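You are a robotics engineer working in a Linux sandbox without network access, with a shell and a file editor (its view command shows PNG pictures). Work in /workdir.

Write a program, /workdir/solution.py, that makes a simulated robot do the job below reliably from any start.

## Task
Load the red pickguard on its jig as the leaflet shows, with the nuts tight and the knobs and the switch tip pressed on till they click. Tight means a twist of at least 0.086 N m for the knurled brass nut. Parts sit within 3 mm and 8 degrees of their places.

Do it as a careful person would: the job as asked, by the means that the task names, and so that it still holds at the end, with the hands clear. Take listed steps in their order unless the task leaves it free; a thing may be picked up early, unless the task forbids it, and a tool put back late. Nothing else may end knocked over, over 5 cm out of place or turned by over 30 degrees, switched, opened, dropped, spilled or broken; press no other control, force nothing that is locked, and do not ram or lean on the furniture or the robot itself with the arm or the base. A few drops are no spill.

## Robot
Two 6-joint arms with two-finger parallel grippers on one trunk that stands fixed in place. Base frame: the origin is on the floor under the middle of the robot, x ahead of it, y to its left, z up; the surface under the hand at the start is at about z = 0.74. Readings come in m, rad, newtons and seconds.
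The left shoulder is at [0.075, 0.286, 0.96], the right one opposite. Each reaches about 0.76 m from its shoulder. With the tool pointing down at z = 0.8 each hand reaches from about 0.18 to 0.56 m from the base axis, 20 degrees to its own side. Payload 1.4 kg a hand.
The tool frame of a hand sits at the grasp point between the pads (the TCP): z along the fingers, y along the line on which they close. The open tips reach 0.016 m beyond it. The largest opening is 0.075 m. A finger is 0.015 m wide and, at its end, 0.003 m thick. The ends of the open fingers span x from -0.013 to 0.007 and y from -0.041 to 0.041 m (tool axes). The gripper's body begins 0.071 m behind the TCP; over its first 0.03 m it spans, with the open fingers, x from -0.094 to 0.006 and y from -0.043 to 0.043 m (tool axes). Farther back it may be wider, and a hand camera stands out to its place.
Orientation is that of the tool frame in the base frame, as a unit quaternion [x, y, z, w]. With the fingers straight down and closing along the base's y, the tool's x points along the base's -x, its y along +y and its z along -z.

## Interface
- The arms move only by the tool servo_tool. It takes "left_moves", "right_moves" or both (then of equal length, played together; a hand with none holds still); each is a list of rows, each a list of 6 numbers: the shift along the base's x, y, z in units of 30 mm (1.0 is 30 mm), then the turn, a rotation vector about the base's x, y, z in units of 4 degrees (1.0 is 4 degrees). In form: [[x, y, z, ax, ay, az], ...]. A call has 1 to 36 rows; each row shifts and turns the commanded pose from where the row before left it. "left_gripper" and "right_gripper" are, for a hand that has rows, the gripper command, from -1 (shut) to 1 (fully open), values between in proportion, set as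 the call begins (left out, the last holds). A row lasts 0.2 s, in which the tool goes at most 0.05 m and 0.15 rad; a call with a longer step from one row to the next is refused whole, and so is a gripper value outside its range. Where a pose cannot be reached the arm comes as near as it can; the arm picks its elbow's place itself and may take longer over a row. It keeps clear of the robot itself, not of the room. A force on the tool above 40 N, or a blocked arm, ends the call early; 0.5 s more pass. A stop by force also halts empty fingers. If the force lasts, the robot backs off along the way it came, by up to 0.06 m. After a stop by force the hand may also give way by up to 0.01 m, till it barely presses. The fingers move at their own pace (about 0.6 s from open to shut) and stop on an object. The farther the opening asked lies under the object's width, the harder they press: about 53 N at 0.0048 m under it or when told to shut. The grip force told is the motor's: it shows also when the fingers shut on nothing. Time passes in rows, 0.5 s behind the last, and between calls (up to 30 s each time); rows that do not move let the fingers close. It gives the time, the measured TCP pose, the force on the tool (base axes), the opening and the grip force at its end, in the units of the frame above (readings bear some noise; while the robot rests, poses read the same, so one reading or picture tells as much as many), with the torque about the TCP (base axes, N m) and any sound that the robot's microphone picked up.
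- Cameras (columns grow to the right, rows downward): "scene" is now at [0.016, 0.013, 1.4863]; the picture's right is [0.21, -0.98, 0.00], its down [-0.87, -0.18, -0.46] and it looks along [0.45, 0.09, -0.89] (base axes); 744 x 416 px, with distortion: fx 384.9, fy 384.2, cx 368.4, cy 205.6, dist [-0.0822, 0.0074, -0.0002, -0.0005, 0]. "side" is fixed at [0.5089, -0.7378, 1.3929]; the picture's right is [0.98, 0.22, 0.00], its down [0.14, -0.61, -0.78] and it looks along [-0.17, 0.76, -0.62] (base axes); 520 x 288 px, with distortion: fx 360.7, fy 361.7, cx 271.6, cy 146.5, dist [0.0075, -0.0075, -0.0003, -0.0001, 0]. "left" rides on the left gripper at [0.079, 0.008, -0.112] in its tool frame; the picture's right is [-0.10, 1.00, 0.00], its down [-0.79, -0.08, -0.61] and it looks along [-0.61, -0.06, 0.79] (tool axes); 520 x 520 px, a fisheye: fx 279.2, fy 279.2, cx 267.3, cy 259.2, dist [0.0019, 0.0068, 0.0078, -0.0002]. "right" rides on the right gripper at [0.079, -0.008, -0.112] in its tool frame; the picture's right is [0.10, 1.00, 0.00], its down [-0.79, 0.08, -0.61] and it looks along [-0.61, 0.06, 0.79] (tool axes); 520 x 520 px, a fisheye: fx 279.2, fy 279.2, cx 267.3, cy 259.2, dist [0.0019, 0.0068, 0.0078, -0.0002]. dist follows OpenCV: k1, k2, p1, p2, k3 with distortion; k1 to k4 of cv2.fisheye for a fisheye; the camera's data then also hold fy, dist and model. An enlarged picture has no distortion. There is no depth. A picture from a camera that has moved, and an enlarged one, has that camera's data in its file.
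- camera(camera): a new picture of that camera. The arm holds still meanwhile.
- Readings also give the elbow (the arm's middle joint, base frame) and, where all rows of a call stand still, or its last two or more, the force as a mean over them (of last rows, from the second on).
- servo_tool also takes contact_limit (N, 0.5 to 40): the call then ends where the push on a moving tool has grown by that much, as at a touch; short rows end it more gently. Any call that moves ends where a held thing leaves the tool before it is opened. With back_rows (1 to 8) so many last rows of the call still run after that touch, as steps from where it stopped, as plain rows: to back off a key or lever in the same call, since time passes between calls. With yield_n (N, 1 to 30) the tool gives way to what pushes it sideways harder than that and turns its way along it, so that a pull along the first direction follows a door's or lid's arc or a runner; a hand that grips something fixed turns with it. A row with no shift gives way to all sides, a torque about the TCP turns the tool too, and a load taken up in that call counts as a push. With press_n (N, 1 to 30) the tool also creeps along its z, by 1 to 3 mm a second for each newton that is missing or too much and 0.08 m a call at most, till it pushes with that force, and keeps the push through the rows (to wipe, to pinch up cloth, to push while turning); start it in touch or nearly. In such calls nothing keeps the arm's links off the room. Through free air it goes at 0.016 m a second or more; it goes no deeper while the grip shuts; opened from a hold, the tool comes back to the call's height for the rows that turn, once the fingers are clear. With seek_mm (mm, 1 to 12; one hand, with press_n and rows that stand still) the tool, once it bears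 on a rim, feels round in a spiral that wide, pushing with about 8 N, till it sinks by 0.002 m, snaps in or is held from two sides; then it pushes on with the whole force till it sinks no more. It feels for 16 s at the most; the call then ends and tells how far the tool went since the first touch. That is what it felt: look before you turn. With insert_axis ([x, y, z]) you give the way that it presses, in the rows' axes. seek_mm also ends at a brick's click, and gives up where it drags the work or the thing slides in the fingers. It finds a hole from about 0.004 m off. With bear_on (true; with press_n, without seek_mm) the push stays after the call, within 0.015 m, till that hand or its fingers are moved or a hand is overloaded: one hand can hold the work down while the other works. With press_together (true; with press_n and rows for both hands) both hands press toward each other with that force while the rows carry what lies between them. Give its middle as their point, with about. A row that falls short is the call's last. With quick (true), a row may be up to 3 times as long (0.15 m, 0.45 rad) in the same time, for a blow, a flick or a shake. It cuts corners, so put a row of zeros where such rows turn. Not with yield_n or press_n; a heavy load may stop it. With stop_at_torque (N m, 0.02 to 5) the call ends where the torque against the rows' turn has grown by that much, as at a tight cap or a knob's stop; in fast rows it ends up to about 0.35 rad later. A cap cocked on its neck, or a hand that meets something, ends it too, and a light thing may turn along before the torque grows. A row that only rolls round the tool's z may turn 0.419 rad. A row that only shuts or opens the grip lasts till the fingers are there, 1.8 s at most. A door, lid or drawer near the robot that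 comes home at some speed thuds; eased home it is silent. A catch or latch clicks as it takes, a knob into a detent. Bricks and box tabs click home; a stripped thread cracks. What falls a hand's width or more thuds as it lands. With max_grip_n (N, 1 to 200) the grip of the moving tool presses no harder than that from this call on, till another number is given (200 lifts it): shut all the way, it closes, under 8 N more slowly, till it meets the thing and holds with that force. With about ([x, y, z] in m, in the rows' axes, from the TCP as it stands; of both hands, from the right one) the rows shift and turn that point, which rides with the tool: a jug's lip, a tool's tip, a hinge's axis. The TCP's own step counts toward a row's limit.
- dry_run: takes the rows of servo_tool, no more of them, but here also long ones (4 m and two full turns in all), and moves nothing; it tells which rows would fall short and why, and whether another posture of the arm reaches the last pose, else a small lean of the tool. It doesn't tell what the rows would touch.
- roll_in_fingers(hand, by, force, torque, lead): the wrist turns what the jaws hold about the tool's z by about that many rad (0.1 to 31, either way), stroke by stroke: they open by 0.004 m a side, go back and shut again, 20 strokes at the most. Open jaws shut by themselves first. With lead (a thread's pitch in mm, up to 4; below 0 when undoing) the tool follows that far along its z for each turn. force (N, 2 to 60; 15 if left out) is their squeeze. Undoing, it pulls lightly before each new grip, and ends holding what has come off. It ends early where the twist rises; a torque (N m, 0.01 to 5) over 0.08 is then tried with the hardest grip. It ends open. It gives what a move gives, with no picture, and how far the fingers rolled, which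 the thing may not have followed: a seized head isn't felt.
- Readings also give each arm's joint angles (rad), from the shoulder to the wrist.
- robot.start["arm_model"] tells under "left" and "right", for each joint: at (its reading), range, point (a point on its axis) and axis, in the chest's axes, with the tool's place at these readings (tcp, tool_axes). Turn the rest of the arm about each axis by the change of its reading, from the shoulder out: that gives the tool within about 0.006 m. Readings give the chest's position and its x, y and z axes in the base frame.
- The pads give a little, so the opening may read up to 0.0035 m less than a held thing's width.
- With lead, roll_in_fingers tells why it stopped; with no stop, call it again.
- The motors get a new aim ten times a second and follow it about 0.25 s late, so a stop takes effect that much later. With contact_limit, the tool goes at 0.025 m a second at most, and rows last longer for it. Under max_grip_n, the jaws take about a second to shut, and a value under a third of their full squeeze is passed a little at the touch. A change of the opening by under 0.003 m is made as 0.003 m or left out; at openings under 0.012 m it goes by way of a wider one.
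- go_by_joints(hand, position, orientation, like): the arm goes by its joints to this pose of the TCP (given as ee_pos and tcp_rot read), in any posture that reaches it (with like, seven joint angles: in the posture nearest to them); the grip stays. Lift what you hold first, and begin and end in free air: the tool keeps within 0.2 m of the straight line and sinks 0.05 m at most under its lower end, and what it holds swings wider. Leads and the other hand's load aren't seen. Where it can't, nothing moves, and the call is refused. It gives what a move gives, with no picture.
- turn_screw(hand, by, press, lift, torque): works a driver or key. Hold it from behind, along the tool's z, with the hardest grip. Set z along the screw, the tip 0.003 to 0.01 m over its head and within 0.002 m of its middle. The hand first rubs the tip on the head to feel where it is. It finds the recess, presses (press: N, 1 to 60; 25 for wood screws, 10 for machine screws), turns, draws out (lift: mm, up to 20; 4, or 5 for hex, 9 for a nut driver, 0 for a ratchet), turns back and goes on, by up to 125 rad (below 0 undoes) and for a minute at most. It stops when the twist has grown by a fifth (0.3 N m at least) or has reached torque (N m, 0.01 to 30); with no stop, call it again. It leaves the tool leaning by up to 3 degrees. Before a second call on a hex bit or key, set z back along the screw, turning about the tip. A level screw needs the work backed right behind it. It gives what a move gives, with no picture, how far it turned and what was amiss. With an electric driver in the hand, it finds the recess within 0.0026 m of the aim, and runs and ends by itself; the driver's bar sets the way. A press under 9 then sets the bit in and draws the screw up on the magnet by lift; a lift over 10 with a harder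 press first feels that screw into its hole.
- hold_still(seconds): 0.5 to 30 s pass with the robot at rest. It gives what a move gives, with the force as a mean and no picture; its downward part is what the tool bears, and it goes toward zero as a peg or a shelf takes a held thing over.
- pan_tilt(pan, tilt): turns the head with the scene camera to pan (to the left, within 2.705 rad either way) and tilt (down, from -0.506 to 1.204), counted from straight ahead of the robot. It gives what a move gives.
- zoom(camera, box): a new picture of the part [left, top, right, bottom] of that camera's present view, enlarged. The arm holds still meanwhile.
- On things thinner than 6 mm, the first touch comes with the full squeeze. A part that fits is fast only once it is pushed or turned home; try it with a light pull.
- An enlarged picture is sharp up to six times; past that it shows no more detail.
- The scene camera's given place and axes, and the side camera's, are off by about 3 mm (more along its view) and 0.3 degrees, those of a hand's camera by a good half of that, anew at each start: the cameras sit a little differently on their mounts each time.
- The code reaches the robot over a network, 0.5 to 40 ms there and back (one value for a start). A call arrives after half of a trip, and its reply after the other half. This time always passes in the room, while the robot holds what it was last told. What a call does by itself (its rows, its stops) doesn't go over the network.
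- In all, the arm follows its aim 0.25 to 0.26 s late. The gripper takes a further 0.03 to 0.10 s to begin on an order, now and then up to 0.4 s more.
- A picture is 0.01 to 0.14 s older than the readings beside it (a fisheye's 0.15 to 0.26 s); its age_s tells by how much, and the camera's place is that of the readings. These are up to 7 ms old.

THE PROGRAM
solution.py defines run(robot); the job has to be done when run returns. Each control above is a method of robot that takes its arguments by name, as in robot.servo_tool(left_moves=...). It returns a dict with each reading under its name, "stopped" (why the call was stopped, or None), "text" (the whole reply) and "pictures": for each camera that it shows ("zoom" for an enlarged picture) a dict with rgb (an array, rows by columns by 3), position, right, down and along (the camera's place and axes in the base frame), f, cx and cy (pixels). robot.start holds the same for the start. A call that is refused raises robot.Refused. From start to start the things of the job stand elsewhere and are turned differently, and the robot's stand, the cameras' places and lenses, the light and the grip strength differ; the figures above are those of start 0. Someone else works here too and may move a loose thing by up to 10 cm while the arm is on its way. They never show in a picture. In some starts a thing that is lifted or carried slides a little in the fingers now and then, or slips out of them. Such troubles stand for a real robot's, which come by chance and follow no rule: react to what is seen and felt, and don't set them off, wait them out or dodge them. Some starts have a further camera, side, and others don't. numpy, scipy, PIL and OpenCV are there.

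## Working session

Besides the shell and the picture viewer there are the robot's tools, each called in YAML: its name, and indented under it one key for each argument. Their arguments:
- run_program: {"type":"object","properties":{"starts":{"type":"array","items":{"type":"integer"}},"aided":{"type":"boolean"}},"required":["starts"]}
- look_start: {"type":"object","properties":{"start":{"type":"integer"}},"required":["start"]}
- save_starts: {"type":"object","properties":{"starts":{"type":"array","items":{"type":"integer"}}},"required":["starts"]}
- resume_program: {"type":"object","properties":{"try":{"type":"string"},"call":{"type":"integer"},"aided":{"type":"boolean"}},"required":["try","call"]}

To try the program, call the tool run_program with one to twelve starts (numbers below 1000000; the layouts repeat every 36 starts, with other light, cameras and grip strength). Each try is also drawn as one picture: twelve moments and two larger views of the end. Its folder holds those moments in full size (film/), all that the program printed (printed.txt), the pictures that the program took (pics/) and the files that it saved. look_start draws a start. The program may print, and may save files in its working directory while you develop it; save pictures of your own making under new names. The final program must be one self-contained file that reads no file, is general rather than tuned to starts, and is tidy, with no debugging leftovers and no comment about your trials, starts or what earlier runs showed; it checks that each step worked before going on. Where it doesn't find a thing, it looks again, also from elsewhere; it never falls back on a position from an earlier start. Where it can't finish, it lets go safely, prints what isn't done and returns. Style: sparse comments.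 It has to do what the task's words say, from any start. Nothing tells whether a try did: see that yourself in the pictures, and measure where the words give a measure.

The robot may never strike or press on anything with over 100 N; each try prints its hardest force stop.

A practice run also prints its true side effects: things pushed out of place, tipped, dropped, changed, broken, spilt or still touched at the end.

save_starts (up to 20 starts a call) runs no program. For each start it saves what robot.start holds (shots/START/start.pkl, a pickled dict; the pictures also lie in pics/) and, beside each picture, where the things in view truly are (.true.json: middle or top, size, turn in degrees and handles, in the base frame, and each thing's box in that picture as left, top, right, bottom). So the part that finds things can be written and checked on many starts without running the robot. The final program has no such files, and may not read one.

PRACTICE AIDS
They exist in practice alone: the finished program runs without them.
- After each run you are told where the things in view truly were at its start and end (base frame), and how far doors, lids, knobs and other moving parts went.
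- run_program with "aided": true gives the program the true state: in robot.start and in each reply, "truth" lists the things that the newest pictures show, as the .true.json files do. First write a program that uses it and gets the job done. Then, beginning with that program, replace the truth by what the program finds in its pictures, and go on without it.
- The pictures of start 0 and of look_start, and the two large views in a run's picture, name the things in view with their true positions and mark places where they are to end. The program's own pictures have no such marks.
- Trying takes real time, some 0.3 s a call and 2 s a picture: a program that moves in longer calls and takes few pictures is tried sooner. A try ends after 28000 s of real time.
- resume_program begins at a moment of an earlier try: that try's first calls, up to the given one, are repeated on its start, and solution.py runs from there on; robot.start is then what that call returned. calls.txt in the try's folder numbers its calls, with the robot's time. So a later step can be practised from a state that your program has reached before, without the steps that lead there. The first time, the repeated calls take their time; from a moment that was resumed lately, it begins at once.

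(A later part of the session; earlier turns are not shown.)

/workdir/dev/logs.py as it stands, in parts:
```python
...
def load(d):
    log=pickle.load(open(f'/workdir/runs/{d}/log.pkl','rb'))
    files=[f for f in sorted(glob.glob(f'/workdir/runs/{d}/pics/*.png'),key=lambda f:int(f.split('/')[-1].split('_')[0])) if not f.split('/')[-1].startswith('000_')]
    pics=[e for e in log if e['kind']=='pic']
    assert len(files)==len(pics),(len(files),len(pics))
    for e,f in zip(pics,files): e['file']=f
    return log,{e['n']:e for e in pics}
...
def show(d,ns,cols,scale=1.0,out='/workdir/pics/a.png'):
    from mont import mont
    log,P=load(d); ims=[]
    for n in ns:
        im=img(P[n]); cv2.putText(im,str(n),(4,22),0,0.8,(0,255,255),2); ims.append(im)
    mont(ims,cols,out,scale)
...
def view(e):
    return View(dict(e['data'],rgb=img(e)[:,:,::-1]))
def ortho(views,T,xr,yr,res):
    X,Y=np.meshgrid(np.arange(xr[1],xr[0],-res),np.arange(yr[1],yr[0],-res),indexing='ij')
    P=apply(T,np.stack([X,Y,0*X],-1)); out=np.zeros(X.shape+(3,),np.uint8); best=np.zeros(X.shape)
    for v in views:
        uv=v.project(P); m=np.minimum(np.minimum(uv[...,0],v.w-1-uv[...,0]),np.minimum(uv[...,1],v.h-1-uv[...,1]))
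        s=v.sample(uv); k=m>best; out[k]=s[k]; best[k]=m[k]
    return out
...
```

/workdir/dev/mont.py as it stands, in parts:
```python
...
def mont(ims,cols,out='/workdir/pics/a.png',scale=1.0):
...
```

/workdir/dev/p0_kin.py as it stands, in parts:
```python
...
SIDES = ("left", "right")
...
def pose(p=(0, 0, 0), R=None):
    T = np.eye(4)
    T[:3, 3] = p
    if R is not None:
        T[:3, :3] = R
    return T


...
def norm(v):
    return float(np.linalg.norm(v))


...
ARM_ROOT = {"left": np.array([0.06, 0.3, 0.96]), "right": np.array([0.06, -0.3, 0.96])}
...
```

```bash
cd /workdir/dev; cat x_base.py logs.py mont.py ba_jig.py armfit.py armfit2.py
```

```text
import pickle, time
np.set_printoptions(precision=3, suppress=True, linewidth=200)
class Rig:
    def __init__(s, robot):
        s.robot=robot; s.last=robot.start; s.log=[]; s.n=0
        s.cmd={k:s.read(k) for k in SIDES}
    def read(s,k):
        return pose(s.last[k+'_ee_pos'],Rotation.from_quat(s.last[k+'_tcp_rot']).as_matrix())
    def rows(s,k,poses):
        out=[];T=s.cmd[k]
        for N in poses:
            out.append([float(v) for v in np.r_[(N[:3,3]-T[:3,3])/0.03,rotvec(N[:3,:3]@T[:3,:3].T)/np.radians(4)]]);T=N
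        s.cmd[k]=T
        return out
    def jpath(s,k,q,step=0.04,rstep=0.12):
        q0=ik(k,s.cmd[k])
        for n in range(1,200):
            P=[fk(k,q0+(q-q0)*t) for t in np.linspace(0,1,n+1)]
            if all(norm(a[:3,3]-b[:3,3])<step and norm(rotvec(a[:3,:3]@b[:3,:3].T))<rstep for a,b in zip(P,P[1:])): return P[1:]
    def play(s,paths,**kw):
        n=max(len(p) for p in paths.values())
        for i in range(0,n,36):
            a={k+'_moves':s.rows(k,(p+[p[-1]]*n)[:n][i:i+36]) for k,p in paths.items()}
            s.last=s.robot.servo_tool(**a,**kw); s.n+=1
            s.log.append(dict(n=s.n,kind='move',cmd=dict(s.cmd),r={k:v for k,v in s.last.items() if k not in('pictures',)}))
            for k in s.last:
                if 'reach' in k or k=='stopped' and s.last[k]: print(s.n,k,s.last[k])
        return s.last
    def go(s,k,T,**kw):
        q=ik(k,T)
        if joint_margin(q)<0.0: print('unreachable',T[:3,3],q); return False
        s.play({k:s.jpath(k,q)},**kw); return True
    def pic(s,cam,box=None):
        r=s.robot.camera(camera=cam) if box is None else s.robot.zoom(camera=cam,box=[float(b) for b in box]); s.n+=1
        p=list(r['pictures'].values())[0]
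        s.log.append(dict(n=s.n,kind='pic',cam=cam,box=box,data={k:v for k,v in p.items() if k!='rgb'},tool={k:s.read(k) for k in SIDES},truth=r.get('truth')))
        return p
    def head(s,pan,tilt):
        s.last=s.robot.pan_tilt(pan=pan,tilt=tilt); s.n+=1
    def save(s):
        pickle.dump(s.log,open('log.pkl','wb'))
PARK={'left':np.array([1.2,-0.6,2.25,1.4,0,0]),'right':np.array([-1.2,-0.6,2.25,1.4,0,0])}
import pickle,glob,cv2,numpy as np
def load(d):
    log=pickle.load(open(f'/workdir/runs/{d}/log.pkl','rb'))
    files=[f for f in sorted(glob.glob(f'/workdir/runs/{d}/pics/*.png'),key=lambda f:int(f.split('/')[-1].split('_')[0])) if not f.split('/')[-1].startswith('000_')]
    pics=[e for e in log if e['kind']=='pic']
    assert len(files)==len(pics),(len(files),len(pics))
    for e,f in zip(pics,files): e['file']=f
    return log,{e['n']:e for e in pics}
def img(e): return cv2.imread(e['file'])
def show(d,ns,cols,scale=1.0,out='/workdir/pics/a.png'):
    from mont import mont
    log,P=load(d); ims=[]
    for n in ns:
        im=img(P[n]); cv2.putText(im,str(n),(4,22),0,0.8,(0,255,255),2); ims.append(im)
    mont(ims,cols,out,scale)
from p0_kin import *
exec(open('/workdir/dev/p1_cam.py').read())
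def view(e):
    return View(dict(e['data'],rgb=img(e)[:,:,::-1]))
def ortho(views,T,xr,yr,res):
    X,Y=np.meshgrid(np.arange(xr[1],xr[0],-res),np.arange(yr[1],yr[0],-res),indexing='ij')
    P=apply(T,np.stack([X,Y,0*X],-1)); out=np.zeros(X.shape+(3,),np.uint8); best=np.zeros(X.shape)
    for v in views:
        uv=v.project(P); m=np.minimum(np.minimum(uv[...,0],v.w-1-uv[...,0]),np.minimum(uv[...,1],v.h-1-uv[...,1]))
        s=v.sample(uv); k=m>best; out[k]=s[k]; best[k]=m[k]
    return out
for _f in ('p2_shape','p3_fit'): exec(open(f'/workdir/dev/{_f}.py').read())
def draw(v,T,samples,im=None,col=(0,255,0),k=1):
    if im is None: im=cv2.resize(v.rgb[:,:,::-1],None,fx=k,fy=k,interpolation=cv2.INTER_CUBIC)
    for u in (v.project(apply(T,samples[:,:3]))+0.5)*k-0.5:
        if abs(u).max()<5000: cv2.circle(im,(int(u[0]*16),int(u[1]*16)),12,col,-1,cv2.LINE_AA,4)
    return im
import cv2,numpy as np,sys
def mont(ims,cols,out='/workdir/pics/a.png',scale=1.0):
    ims=[cv2.imread(i) if isinstance(i,str) else i for i in ims]
    ims=[cv2.resize(i,None,fx=scale,fy=scale,interpolation=cv2.INTER_AREA if scale<1 else cv2.INTER_CUBIC) if scale!=1 else i for i in ims]
    h=max(i.shape[0] for i in ims); w=max(i.shape[1] for i in ims)
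    rows=(len(ims)+cols-1)//cols
    M=np.zeros((rows*h,cols*w,3),np.uint8)
    for k,i in enumerate(ims):
        if i.ndim==2: i=cv2.cvtColor(i,cv2.COLOR_GRAY2BGR)
        M[k//cols*h:k//cols*h+i.shape[0],k%cols*w:k%cols*w+i.shape[1]]=i
    cv2.imwrite(out,M)
if __name__=='__main__':
    import glob
    d=sys.argv[1]; cols=int(sys.argv[2]); sc=float(sys.argv[3])
    ims=[]
    for n in sys.argv[4:]:
        for f in sorted(glob.glob(f'/workdir/runs/{d}/pics/{int(n):03d}_*.png')):
            im=cv2.imread(f); cv2.putText(im,n,(4,22),0,0.8,(0,255,255),2); ims.append(im)
    mont(ims,cols,scale=sc)
from logs import *
from mont import mont
from scipy.optimize import least_squares
np.set_printoptions(precision=2,suppress=True,linewidth=200)
G=dict(W=110,L=148,c1x=82,c1y=34,c2x=22,c2y=34,c3x=-38,c3y=34,c3a=80,hl=42.5,hw=11,hs=26,he=4.6,p1x=-38,p1y=-38.5,p2x=-83,p2y=-48.4,p3x=-118,p3y=-74.3,pr=12.7,pt=19,pw=9.5,sx=13.7,sy=-57.6,sa=40,sl=20.1,sw=6.3,l0=-126.5,l1=-112.5,l2=12,l3=86.5,ph=4,pegr=7,g1x=117,g1y=77.5,g2x=120,g2y=-46,g3x=-29,g3y=-83.5,g4x=-69,g4y=88)
keys=list(G); g0=np.array([G[k] for k in keys],float)
def jig(g):
    G=dict(zip(keys,g)); S=[]
    def es(o,z,n,pol,closed=True):
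        P=np.c_[o,np.full(len(o),z)]; out=[]
        for i,(a,b) in enumerate(zip(P,np.roll(P,-1,0) if closed else P[1:])):
            m=n[i%len(n)]
            for s in 0.1+0.8*(np.arange(m)+.5)/m: out.append(np.r_[(a+(b-a)*s)*MM,(b-a)/norm(b-a),pol])
        S.append(np.array(out))
    es(rectangle(-G['L'],G['L'],-G['W'],G['W']),0,[40,30],1)
    for i,a in ((1,90),(2,90),(3,G['c3a'])): es(placed(tapered(G['hl'],G['hw'],G['hs'],G['he']),G[f'c{i}x'],G[f'c{i}y'],a),0,[6,4,6,12],-1)
    for i in (1,2,3):
        es(placed(ring(G['pr'],12)[2:11],G[f'p{i}x'],G[f'p{i}y'],-90),0,[3],-1,False)
        es(placed(np.array([[10,-G['pw']],[G['pt'],-G['pw']],[G['pt'],G['pw']],[10,G['pw']]]),G[f'p{i}x'],G[f'p{i}y'],-90),0,[3,6],-1,False)
    es(placed(rectangle(-G['sl'],G['sl'],-G['sw'],G['sw']),G['sx'],G['sy'],G['sa']),0,[12,5],-1)
    es(rectangle(G['l0'],G['l1'],G['l2'],G['l3']),0,[3,12],0)
    for i in (1,2,3,4): es(ring(G['pegr'],24,(G[f'g{i}x'],G[f'g{i}y'])),G['ph'],[1],0)
    return np.vstack(S)
def finger(s): return hull([[x,s*y,z] for x,z,y1 in ((7,16,41),(-3,16,41),(7,-65,72),(-55,-36,62),(-94,-50,62),(-94,-70,62)) for y in (37,y1)])
SOL=[finger(1),finger(-1),hull([[x,y,z] for x in(-94,7) for y in (-50,50) for z in (-66,-200)])]
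def visible(v,T,S,Tt):
    if Tt is None: return np.ones(len(S),bool)
    P=apply(inv(Tt)@T,S[:,:3]); eye=apply(inv(Tt),v.T[:3,3])
    return ~np.any([s.hides(eye,P,0.003) for s in SOL],0)
def coarse(v,T,S,Tt,cell=4,span=22):
    best=(0,)
    for a in np.radians([-6,-3,0,3,6]):
      for dz in (-0.012,0,0.012):
        c=v.on_plane([v.w/2,v.h/2],T[2,3]); N=pose(c+[0,0,dz],rot_z(a))@pose(-c)@T
        s=S[visible(v,N,S,Tt)][::2]; s=s[v.inside(v.project(apply(N,s[:,:3])),-20)]
        sc=cv2.GaussianBlur(shift_scores(v,N,s,cell,span),(0,0),0.7); i,j=np.unravel_index(sc.argmax(),sc.shape)
        if sc[i,j]>best[0]:
            d=np.array([j-span,i-span])*cell/v.f[0]
            best=(sc[i,j],v.T@pose(R=rot([-d[1],d[0],0]))@inv(v.T)@N)
    return best[1]
if __name__=='__main__':
    S=jig(g0); items=[]; ims=[]
    for st,J in ((6,(0.424,0.092)),(13,(0.48,0.04)),(1,(0.424,0.14))):
        log,P=load(f'008_start{st}'); E=list(P.values())
        vs=[view(e) for e in E[1:9]]; T=coarse(vs[1],pose((*J,0.770)),S,None,4,30)
        T=flat_pose(*vs[1].on_plane(vs[1].project(T[:3,3]),0.77),0)
        f=fit_pose(vs,lambda v,T:S,T,T,[.05,.05,.02,.02,.02,.1],(20,12,8,5,3,2.5)); Tj=f.pose
        print(st,Tj[:3,3]*1000,np.degrees(rotvec(Tj[:3,:3])),f.support)
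        items.append(dict(st=st,cam='scene',vs=vs,T=Tj,Tt=None))
        for e in E[9:53]:
            v=view(e); Tt=e['tool'][e['cam']]; T=coarse(v,Tj,S,Tt)
            f=fit_pose([v],lambda v,T:S[visible(v,T,S,Tt)],T,T,[.05,.05,.05,.2,.2,.2],(20,14,10,6,4,2.5,2.5))
            if f.support>0.4: items.append(dict(st=st,cam=e['cam'],vs=[v],T=f.pose,Tt=Tt,n=e['n'],Tj=Tj))
            else: print('bad',st,e['n'],f.support)
            if st==6 and len(ims)<3: ims.append(draw(v,f.pose,S[visible(v,f.pose,S,Tt)]))
    mont(ims,3)
    g=g0.copy()
    for it in range(4):
        S=jig(g); dS=[(jig(g+d*0.01)[:,:3]) for d in np.eye(len(g))]; H=np.eye(len(g))*0.3; b=0.3*(g0-g); res=[]
        for k in ('c2x','c2y','c1x','c1y','c3x','c3y'): i=keys.index(k); w=1e5 if k[1]=='2' or k=='c1y' or k=='c1x' else 0; H[i,i]+=w; b[i]+=w*(g0-g)[i]
        for I in items:
            f=fit_pose(I['vs'],lambda v,T:S[visible(v,T,S,I['Tt'])],I['T'],I['T'],[.05,.05,.05,.2,.2,.2],(4,2.5)); T=I['T']=f.pose; I['info']=f.info; rows=[]
            for v in I['vs']:
                C=inv(v.T)@T; uv,nr=image_edges(v,C,S); k=visible(v,T,S,I['Tt'])&v.inside(uv,4)
                if k.sum()<5: continue
                off,st=find_edges(v,uv[k],nr[k],S[k,6],4 if it<2 else 2.5)
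                Jp=[((v.pixels(apply(C@nudge(d),S[k,:3]))-uv[k])*nr[k]).sum(1)/1e-5 for d in np.eye(6)*1e-5]
                Jg=[((v.pixels(apply(C,s[k]))-uv[k])*nr[k]).sum(1)/0.01 for s in dS]
                w=st/(1+(off/(1.5 if it<2 else 0.6))**2); rows.append(np.column_stack([off]+Jp+Jg)*w[:,None]); res+=list(abs(off))
            A=np.vstack(rows); Q=np.linalg.qr(A[:,1:7])[0]; A=A-Q@(Q.T@A); H+=A[:,7:].T@A[:,7:]; b+=A[:,7:].T@A[:,0]
        g=g+np.linalg.solve(H,b); print(np.median(res))
    print({k:round(float(x),2) for k,x in zip(keys,g)})
    for I in items:
        I['cams']=[v.T for v in I.pop('vs')]
        if I['cam']=='scene': print(I['T'][:3,3]*1000,np.degrees(rotvec(I['T'][:3,:3])))
    pickle.dump((items,g),open('ba.pkl','wb'))
from logs import *
from scipy.optimize import least_squares
np.set_printoptions(precision=2,suppress=True,linewidth=220)
items,g=pickle.load(open('ba.pkl','rb'))
def axes(side,q):
    P,T=arm_points(side,q); Z=rot_z(q[0]); pitch=q[1]+q[2]+q[3]-PI
    A=np.array([[0,0,1],Z[:,1],Z[:,1],Z[:,1],(Z@rot_y(pitch))[:,0],-T[:3,2]])
    O=np.array([ARM_ROOT[side],P[0],P[1],P[2],P[3],P[3]]); return A,O,P,T
def grav(side,q):
    A,O,P,T=axes(side,q)
    masses=[(1,1.2,(P[0]+P[1])/2),(2,1.0,(P[1]+P[2])/2),(3,0.45,P[2]*0.5+P[3]*0.5),(4,0.4,P[3]),(5,0.75,apply(T,[-0.04,0,-0.09]))]
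    return np.array([sum(A[j]@np.cross(c-O[j],[0,0,-9.81*m]) for k,m,c in masses if k>=j) for j in range(6)])
data={}
for st in (6,13,1):
    log,P=load(f'008_start{st}')
    Tj=[I for I in items if I['st']==st and I['cam']=='scene'][0]['T']; Tj=pose((*Tj[:2,3],0.769))
    for side in SIDES:
        rows=[]
        for I in items:
            if I['st']!=st or I['cam']!=side: continue
            cam=I['cams'][0]; true=Tj@inv(I['T'])@cam
            rows.append((cam,true,I['Tt'],I['n']))
        M=[inv(r[2])@r[0] for r in rows]; mount=pose(np.mean([m[:3,3] for m in M],0),Rotation.from_matrix([m[:3,:3] for m in M]).mean().as_matrix())
        out=[]
        for cam,true,Tt,n in rows:
            q=ik(side,cam@inv(mount)); mv=[e for e in log if e['kind']=='move' and e['n']<n and e['n']>0]
            qc=ik(side,mv[-1]['cmd'][side]); qp=ik(side,mv[-2]['cmd'][side])
            out.append(dict(q=q,qc=qc,dir=np.sign(qc-qp),dist=qc-qp,true=true@inv(mount),g=grav(side,q),qt=ik(side,true@inv(mount))))
        data[st,side]=out
        if st==6: print(side,mount[:3,3]*1000,np.degrees(rotvec(mount[:3,:3])))
pickle.dump(data,open('arm.pkl','wb'))
for key in ((6,'left'),):
    print(key,'dq true-read (mrad) | gravity | dir | read-cmd')
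    for o in data[key]: print(((o['qt']-o['q'])*1000).round(0),o['g'][1:],o['dir'].astype(int),((o['q']-o['qc'])*1000).round(1))
for key,out in data.items():
    D=np.array([o['qt']-o['q'] for o in out])*1000; print(key,'mean',D.mean(0),'sd',D.std(0))
from logs import *
from scipy.optimize import least_squares
np.set_printoptions(precision=2,suppress=True,linewidth=220)
data=pickle.load(open('arm.pkl','rb'))
sc=np.array([1000]*3+[180/PI]*3)
for key,out in data.items():
    D=np.array([difference(fk(key[1],o['q']),o['true']) for o in out])*sc
    W=np.array([np.r_[o['true'][:3,3]-fk(key[1],o['q'])[:3,3],rotvec(o['true'][:3,:3]@fk(key[1],o['q'])[:3,:3].T)] for o in out])*sc
    print(key,'tool',D.mean(0),D.std(0),'base',W.mean(0),W.std(0))
def model(side,o,p,use):
    dq=np.zeros(6); i=0; E=np.eye(4); B=np.eye(4)
    for u in use:
        x=p[i:i+6]; i+=6
        if u=='off': dq=dq+x
        if u=='grav': dq=dq+x*o['g']/np.array([1,5,5,1,1,1])
        if u=='dir': dq=dq+x*o['dir']
        if u=='sg': dq=dq+x*np.tanh(o['g']/0.05)
        if u=='gain': dq=dq+x*(o['q']-[0,0.5,1.5,0.7,0,0])
        if u=='E': E=nudge(x)
        if u=='B': B=pose((0.42,0.08,0.8))@nudge(x)@pose((-0.42,-0.08,-0.8))
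    return B@fk(side,o['q']+dq)@E
for use in (['E','B'],['off','E','B'],['off','E','B','grav'],['off','E','B','dir'],['off','E','B','gain'],['off','E','B','dir','grav'],['off','E','B','dir','grav','sg']):
    print(use)
    for key,out in data.items():
        def res(p): return np.r_[np.concatenate([difference(model(key[1],o,p,use),o['true'])*[1000,1000,1000,200,200,200] for o in out]),p*10]
        r=least_squares(res,np.zeros(6*len(use))); R=r.fun[:6*len(out)].reshape(-1,6)/[1,1,1,200/57.3,200/57.3,200/57.3]
        print('  ',key,R.std(0), (r.x*1000).round(0) if len(use)==5 else '')
```

View /workdir/start0/pics/000_scene.png

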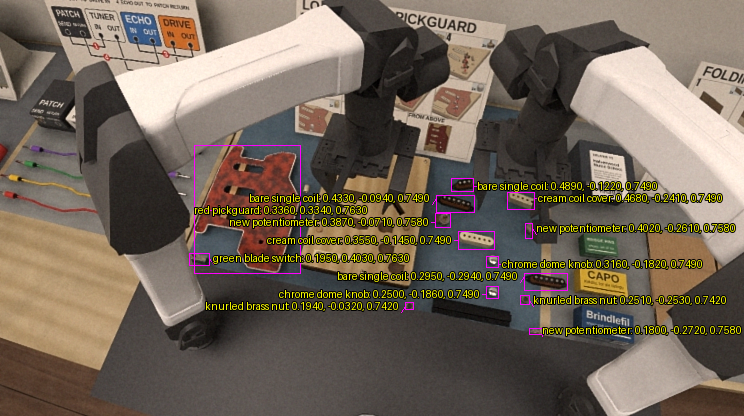

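```bash
cd /workdir/dev; cat x3.py x4.py x5.py; ls ../shots/6 ../shots/6/pics; cat ../shots/6/pics/000_scene.true.json | head -c 2500
```

```text
PARK={'left':np.array([1.9,0.2,1.55,1.39,0,0]),'right':np.array([-1.9,0.2,1.55,1.39,0,0])}
def run(robot):
    g=Rig(robot)
    g.play({k:g.jpath(k,PARK[k]) for k in SIDES})
    g.head(0.12,1.05)
    v=View(g.pic('scene'))
    u=v.project(np.array([[0.12,0.62,0.75],[0.12,-0.45,0.75],[0.84,0.55,0.75],[0.84,-0.45,0.75]]))
    lo,hi=u.min(0),u.max(0); w=186*v.f[0]/385*1.03; h=w*416/744
    print(lo,hi,v.f)
    nx,ny=int(np.ceil((hi[0]-lo[0]-20)/(w-20))),int(np.ceil((hi[1]-lo[1]-20)/(h-20)))
    for y in np.linspace(lo[1],hi[1]-h,ny):
        for x in np.linspace(lo[0],hi[0]-w,nx): g.pic('scene',[max(x,0),y,min(x+w,744),min(y+h,416)])
    if abs(robot.start['left_ee_pos'][0]-0.3229)<2e-4:
        k='left'; c=np.array([0.3,0.0,1.1]); d=c-v.T[:3,3]; d/=norm(d)
        z=np.array([0,-1.,0]); z-=d*(z@d); z/=norm(z)
        for y in (-d,np.cross(d,z),-np.cross(d,z)):
            T=pose(c,np.array([np.cross(y,z),y,z]).T)
            if g.go(k,T):
                for gr in (1,-1):
                    g.play({k:[T]*4},left_gripper=gr)
                    u=v.project(c); g.pic('scene',[u[0]-200,u[1]-70,u[0]+48,u[1]+70]); g.pic('scene',[u[0]-90,u[1]-35,u[0]+34,u[1]+35])
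    g.save()
PARK={'left':np.array([1.9,0.2,1.55,1.39,0,0]),'right':np.array([-1.9,0.2,1.55,1.39,0,0])}
def run(robot):
    g=Rig(robot)
    tr={t['name'].split()[-1]:np.array(t['centre']) for t in robot.start['truth']}
    J=tr['pickguard']+[0,-0.24,0]
    g.play({k:g.jpath(k,PARK[k]) for k in SIDES})
    g.head(0.3,1.05)
    v=View(g.pic('scene'))
    for dy in (0.0,0.24):
        for dx in (-0.115,-0.04,0.04,0.115):
            u=v.project(J+[dx,dy,0]); g.pic('scene',[u[0]-62,u[1]-35,u[0]+62,u[1]+35])
    rng=np.random.default_rng(1)
    for k in ('right','left'):
        n=0
        g.play({k:g.jpath(k,np.array([0,0.2,1.55,1.2,0,0]))})
        while n<22:
            c=J+[rng.uniform(-0.13,0.06),rng.uniform(-0.1,0.05),0.01]
            az=np.arctan2(*(c-ARM_ROOT[k])[[1,0]])
            R=rot_z(az+rng.uniform(-0.5,0.5))@rot_y(-rng.uniform(0,0.8))@rot_z(rng.uniform(-1.4,1.4))@DOWN
            T=pose(c-R[:,2]*0.02+[0,0,rng.uniform(0.06,0.09)],R)
            if joint_margin(ik(k,T))<0.08 or apply(T,[-0.09,0,-0.07])[0]>J[0]+0.12: continue
            if apply(T,[0.09,0,-0.12])[0]<0.22: continue
            path=g.jpath(k,ik(k,T))
            if min(p[2,3] for p in path)<0.815: continue
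            g.play({k:path+[T]*2}); n+=1
            g.pic(k,[117,20,417,320])
        g.go(k,shifted(g.cmd[k],[0,0,0.06]))
        g.play({k:g.jpath(k,np.array([0,0.2,1.55,1.2,0,0]))})
        if k=='right': g.play({k:g.jpath(k,PARK[k])})
    if abs(robot.start['left_ee_pos'][0]-0.3229)<2e-4:
        best=[]
        for i in range(30000):
            q=rng.uniform([-1,-0.5,0.8,-1.4,-1.4,-1.9],[0,0.8,2.8,1.4,1.4,1.9]); T=fk('left',q); c=T[:3,3]
            if not(0.25<c[0]<0.42 and -0.1<c[1]<0.2 and 1.0<c[2]<1.2): continue
            d=c-v.T[:3,3]; d/=norm(d); best.append((abs(d@T[:3,1]),i,q))
        q=max(best)[2]; print(max(best))
        g.play({k:g.jpath(k,q)}); T=g.cmd[k]
        for gr in (1,-1):
            g.play({k:[T]*4},left_gripper=gr)
            u=v.project(apply(T,[0,0,-0.07])); g.pic('scene',[u[0]-200,u[1]-110,u[0]+200,u[1]+110]); u=v.project(apply(T,[0,0,-0.01])); g.pic('scene',[u[0]-80,u[1]-45,u[0]+80,u[1]+45])
    g.save()
PARK={'left':np.array([1.9,0.2,1.55,1.39,0,0]),'right':np.array([-1.9,0.2,1.55,1.39,0,0])}
def run(robot):
    g=Rig(robot)
    tr={t['name'].split()[-1]:np.array(t['centre']) for t in robot.start['truth']}
    g.play({'right':g.jpath('right',PARK['right'])})
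    k='left'
    def look(c,az,yaw,ly,h,half=45):
        R=rot_z(az+yaw)@rot_y(ly)@DOWN
        T=pose(c-R[:,2]*h+[0,0,0.03]+R[:,0]*0.015,R)
        if g.go(k,T):
            v=View(g.pic(k)); u=v.project(c); g.pic(k,[u[0]-half,u[1]-half,u[0]+half,u[1]+half]); print(g.n,c)
    for c in (np.array([0.345,0.292,0.765]),np.array([0.327,0.207,0.745])):
        az=np.arctan2(*(c-ARM_ROOT[k])[[1,0]])
        for yaw,ly in ((0,0),(0.2,-0.6),(1.0,-0.6),(-0.9,-0.6),(-1.6,-0.4),(1.6,-0.4)): look(c,az,yaw,ly,0.045,55)
    T=pose((0.42,0.1,0.83),rot_z(-0.4)@rot_y(-0.3)@DOWN)
    g.go(k,shifted(g.cmd[k],[0,0,0.05])); g.go(k,T)
    for gr in (-1,-0.5):
        g.play({k:[T]*4},left_gripper=gr); g.pic(k,[210,170,330,290]); print('fingers',g.n)
    q0=ik(k,T); g.mark=len(g.log)
    def at(dq,pad=0): g.play({k:[fk(k,q0+np.array(d)*0.001*np.ones(6)) for d in dq]}); g.log[-1]['dq']=dq
    for d in list(range(0,24,1))+list(range(24,-24,-2))+list(range(-24,1,3)): at([d])
    for rep in range(2):
      for off in (0,2,4,1,0):
        at([off+a for a in (16,-14,12,-10,8,-6,4,0)])
    for amp in (6,8,10,12,14,16,18,-6,-8,-10,-12,-14,-16,-18): at([amp,0])
    for sg in (1,-1):
        for n in (4,8):
            for rep in range(3):
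                at([sg*-20*(1-i/n) for i in range(n+1)])
    g.play({k:g.jpath(k,PARK[k])})
    k='right'; c=np.array([0.365,-0.205,0.75]); az=np.arctan2(*(c-ARM_ROOT[k])[[1,0]])
    g.play({k:g.jpath(k,np.array([0,0.2,1.55,1.2,0,0]))})
    for yaw,ly in ((0,0),(1.0,-0.6),(-1.3,-0.6)): look(c,az,yaw,ly,0.06,110)
    g.save()
../shots/6:
pics
start.pkl

../shots/6/pics:
000_left.json
000_left.png
000_left.true.json
000_right.json
000_right.png
000_right.true.json
000_scene.json
000_scene.png
000_scene.true.json
000_side.json
000_side.png
000_side.true.json
{"time_s": 0.0, "things": [{"name": "red pickguard", "centre": [0.422, 0.332, 0.763], "size": [0.202, 0.278, 0.002], "yaw": -90.0, "tilt": 0, "foot_top_z": [0.762, 0.764], "box": [248, 114, 321, 215]}, {"name": "bare single coil", "centre": [0.538, -0.105, 0.749], "size": [0.084, 0.021, 0.019], "yaw": -90.0, "tilt": 0, "foot_top_z": [0.74, 0.759], "box": [436, 152, 467, 164]}, {"name": "cream coil cover", "centre": [0.623, -0.239, 0.749], "size": [0.07, 0.019, 0.018], "yaw": -86.0, "tilt": 0, "foot_top_z": [0.74, 0.758], "box": [490, 136, 513, 148]}, {"name": "new potentiometer", "centre": [0.353, -0.122, 0.758], "size": [0.03, 0.024, 0.036], "yaw": 93.0, "tilt": 0, "foot_top_z": [0.74, 0.776], "box": [444, 216, 457, 227]}, {"name": "bare single coil", "centre": [0.571, -0.225, 0.749], "size": [0.084, 0.021, 0.019], "yaw": -115.0, "tilt": 0, "foot_top_z": [0.74, 0.759], "box": [482, 146, 510, 167]}, {"name": "cream coil cover", "centre": [0.487, -0.245, 0.749], "size": [0.07, 0.019, 0.018], "yaw": -109.0, "tilt": 0, "foot_top_z": [0.74, 0.758], "box": [489, 175, 517, 193]}, {"name": "new potentiometer", "centre": [0.384, -0.293, 0.758], "size": [0.03, 0.024, 0.036], "yaw": 117.0, "tilt": 0, "foot_top_z": [0.74, 0.776],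 "box": [513, 218, 528, 228]}, {"name": "bare single coil", "centre": [0.46, -0.121, 0.749], "size": [0.084, 0.021, 0.019], "yaw": 29.0, "tilt": 0, "foot_top_z": [0.74, 0.759], "box": [447, 171, 463, 199]}, {"name": "cream coil cover", "centre": [0.314, -0.289, 0.749], "size": [0.07, 0.019, 0.018], "yaw": 105.0, "tilt": 0, "foot_top_z": [0.74, 0.758], "box": [502, 244, 534, 255]}, {"name": "new potentiometer", "centre": [0.281, -0.044, 0.758], "size": [0.03, 0.024, 0.036], "yaw": 49.0, "tilt": 0, "foot_top_z": [0.74, 0.776], "box": [407, 235, 421, 249]}, {"name": "green blade switch", "centre": [0.216, 0.121, 0.763], "size": [0.05, 0.012, 0.046], "yaw": -69.0, "tilt": 0, "foot_top_z": [0.74, 0.786], "box": [328, 247, 350, 258]}, {"name": "knurled brass nut", "centre": [0.384, -0.215, 0.742], "size": [0.015, 0.015, 0.005], "yaw": -79.0, "tilt": 0, "foot_top_z": [0.74, 0.745]}, {"name": "chrome dome knob", "centre": [0.418, -0.232, 0.749], "size": [0.019, 0.019, 0.019], "yaw": -14.0, "tilt": 0, "foot_top_z": [0.74, 0.759], "box": [492, 202, 501, 211]}, {"name": "knurled brass nut", "centre": [0.214, -0.066, 0.742], "size": [0.015, 0.015, 0.005], "yaw": 53.0, "tilt": 0, "foot_top_z": [0.74, 0.745]}, {"name": "chrome dome knob", "centre": [0.315,
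```

```bash
cd /workdir/dev; cat > t1.py <<'E'
from logs import *
from mont import mont
ims=[]
for st in (6,):
    log,P=load(f'007_start{st}'); vs=[view(e) for e in P.values() if e['box'] is not None][:16]
    o=ortho(vs,pose((0,0,0.745)),(0.12,0.84),(-0.47,0.64),0.0008)
    ims.append(o[:,:,::-1].copy())
mont(ims,1)
E
python t1.py; python -c "
from logs import *
show('006_start6',[6,9,12,16,19,22,26,29,32,36,39,42],4,0.8,'/workdir/pics/b.png')"
```

```text
(no output)
```

View /workdir/pics/a.png

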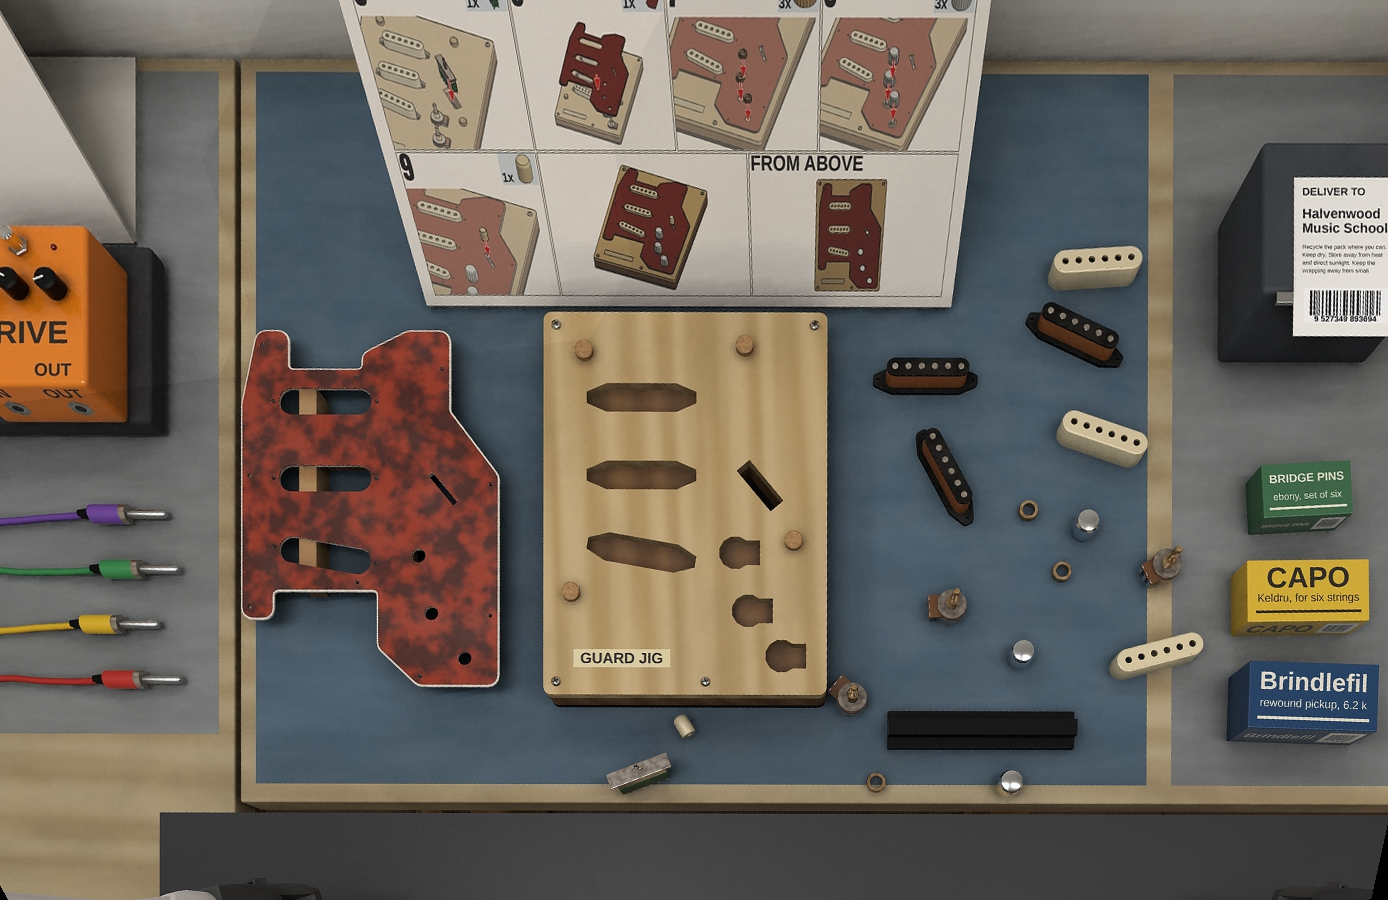

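View /workdir/pics/b.png

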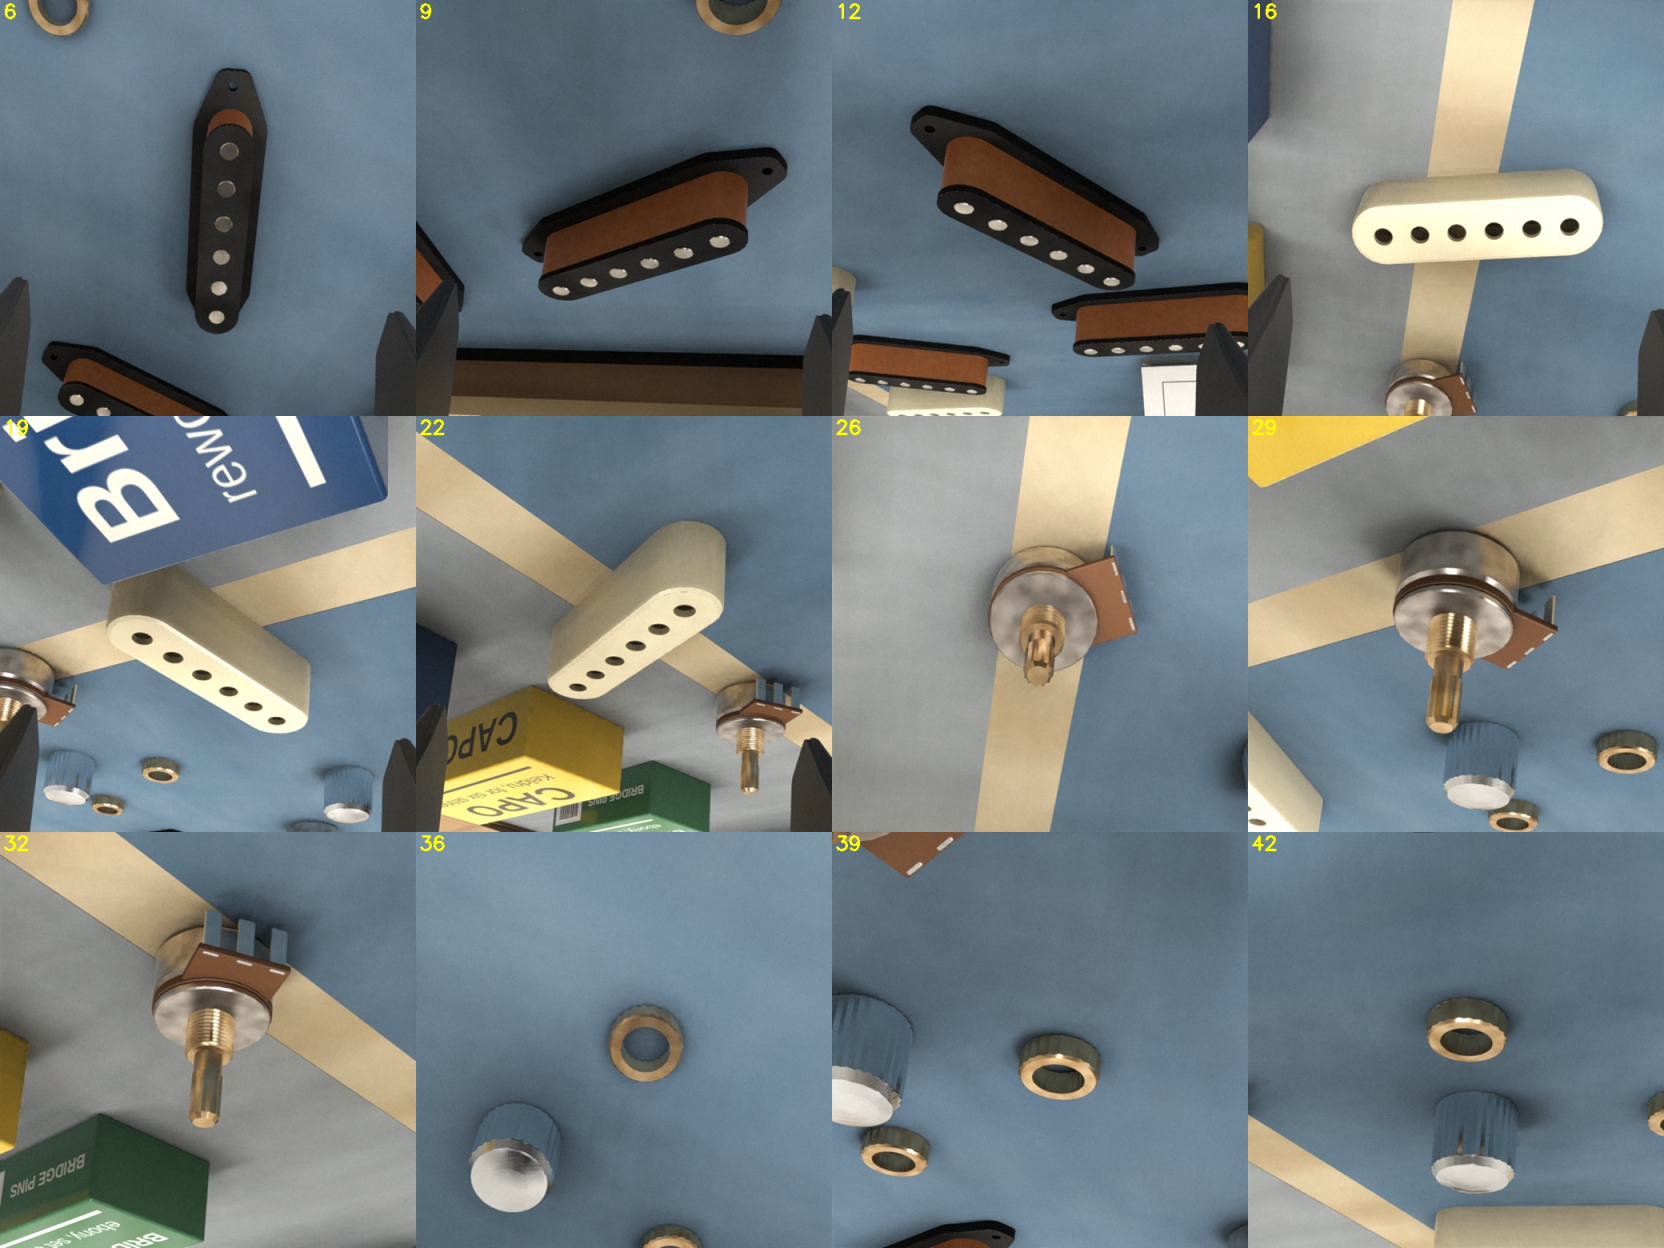

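```bash
cd /workdir/dev; cat > t2.py <<'E'
import json,glob,numpy as np
from p0_kin import *
def truth(st):
    out={}
    for f in glob.glob(f'/workdir/shots/{st}/pics/*.true.json'):
        for t in json.load(open(f))['things']: out[(t['name'],tuple(t['centre']))]=t
    return list(out.values())
if __name__=='__main__':
  for st in range(18):
    T=truth(st); g=[t for t in T if 'pickguard' in t['name']][0]; J=np.array(g['centre'][:2])+[0,-0.24]
    d=lambda p,k:norm(np.array(p[:2])-ARM_ROOT[k][:2])
    far=sorted([(round(min(d(t['centre'],k) for k in SIDES),3),t['name'].split()[-1],t['centre'][:2],int(t['yaw'])) for t in T])[::-1][:2]
    near=min(T,key=lambda t:t['centre'][0])
    print(st,len(T),'J',J.round(2),'coil1 L/R %.2f %.2f'%tuple(d(J+[.082,.034],k) for k in SIDES),'pot1 %.2f %.2f'%tuple(d(J+[-.038,-.039],k) for k in SIDES),far,near['name'].split()[-1],near['centre'][:2])
E
python t2.py; cat > t1.py <<'E'
from logs import *
from mont import mont
ims=[]
for st in (0,1,2,5,9,15,17):
    log,P=load(f'007_start{st}'); vs=[view(e) for e in P.values() if e['box'] is not None][:16]
    o=ortho(vs,pose((0,0,0.745)),(0.12,0.84),(-0.47,0.64),0.0008)
    o=o[:,:,::-1].copy(); cv2.putText(o,str(st),(10,60),0,2,(0,255,255),4); ims.append(o)
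mont(ims,3,scale=0.45)
E
python t1.py
```

```text
0 16 J [0.34 0.09] coil1 L/R 0.40 0.56 pot1 0.34 0.43 [(0.617, 'cover', [0.674, -0.242], 7), (0.464, 'coil', [0.489, -0.122], -69)] nut [0.17, -0.149]
1 16 J [0.42 0.14] coil1 L/R 0.46 0.65 pot1 0.38 0.52 [(0.597, 'coil', [0.633, -0.134], -113), (0.544, 'coil', [0.55, -0.064], -103)] potentiometer [0.226, 0.188]
2 16 J [0.46 0.18] coil1 L/R 0.49 0.71 pot1 0.39 0.58 [(0.71, 'cover', [0.74, -0.095], 71), (0.637, 'potentiometer', [0.66, -0.087], -77)] potentiometer [0.275, 0.084]
3 16 J [0.47 0.06] coil1 L/R 0.54 0.63 pot1 0.47 0.49 [(0.617, 'coil', [0.674, -0.241], -88), (0.566, 'potentiometer', [0.62, -0.217], 160)] potentiometer [0.274, -0.041]
4 16 J [0.48 0.01] coil1 L/R 0.56 0.61 pot1 0.50 0.47 [(0.574, 'coil', [0.61, -0.137], 95), (0.538, 'cover', [0.597, -0.275], -174)] knob [0.262, -0.298]
5 16 J [0.38 0.23] coil1 L/R 0.41 0.69 pot1 0.31 0.56 [(0.571, 'knob', [0.571, -0.045], -32), (0.545, 'coil', [0.577, -0.126], 144)] switch [0.174, 0.515]
6 16 J [0.42 0.09] coil1 L/R 0.48 0.62 pot1 0.41 0.48 [(0.566, 'cover', [0.623, -0.239], -86), (0.516, 'coil', [0.571, -0.225], -115)] nut [0.214, -0.066]
7 16 J [ 0.42 -0.01] coil1 L/R 0.52 0.55 pot1 0.47 0.41 [(0.616, 'coil', [0.676, -0.303], -73), (0.499, 'cover', [0.551, -0.389], 147)] potentiometer [0.231, -0.134]
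8 16 J [0.47 0.08] coil1 L/R 0.52 0.64 pot1 0.45 0.50 [(0.653, 'coil', [0.708, -0.219], 47), (0.566, 'coil', [0.605, -0.148], -93)] nut [0.273, 0.231]
9 16 J [ 0.52 -0.01] coil1 L/R 0.61 0.63 pot1 0.55 0.49 [(0.668, 'cover', [0.726, -0.347], -92), (0.551, 'cover', [0.603, -0.394], 1)] potentiometer [0.322, 0.002]
10 16 J [0.42 0.14] coil1 L/R 0.46 0.65 pot1 0.38 0.52 [(0.64, 'coil', [0.681, -0.147], 119), (0.548, 'knob', [0.577, -0.119], -116)] switch [0.225, 0.262]
11 16 J [0.44 0.14] coil1 L/R 0.48 0.66 pot1 0.39 0.52 [(0.681, 'potentiometer', [0.716, -0.118], -111), (0.567, 'cover', [0.602, -0.132], 6)] knob [0.209, -0.145]
12 16 J [0.42 0.03] coil1 L/R 0.50 0.57 pot1 0.44 0.43 [(0.555, 'cover', [0.615, -0.297], 12), (0.515, 'coil', [0.554, -0.155], -97)] switch [0.23, 0.261]
13 16 J [0.48 0.04] coil1 L/R 0.55 0.62 pot1 0.48 0.48 [(0.598, 'cover', [0.657, -0.268], -106), (0.579, 'coil', [0.637, -0.345], -21)] potentiometer [0.284, -0.336]
14 16 J [0.42 0.04] coil1 L/R 0.49 0.58 pot1 0.44 0.44 [(0.616, 'cover', [0.676, -0.314], 151), (0.616, 'cover', [0.668, -0.2], 167)] nut [0.22, 0.048]
15 16 J [0.52 0.04] coil1 L/R 0.59 0.66 pot1 0.52 0.52 [(0.66, 'cover', [0.719, -0.333], 75), (0.61, 'coil', [0.658, -0.178], -87)] nut [0.319, -0.236]
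16 16 J [0.48 0.11] coil1 L/R 0.52 0.67 pot1 0.44 0.53 [(0.66, 'knob', [0.715, -0.222], 64), (0.653, 'potentiometer', [0.697, -0.156], 74)] potentiometer [0.282, 0.103]
17 16 J [0.52 0.19] coil1 L/R 0.55 0.76 pot1 0.45 0.62 [(0.749, 'coil', [0.777, -0.084], 121), (0.649, 'coil', [0.651, -0.033], -96)] knob [0.313, -0.052]
```

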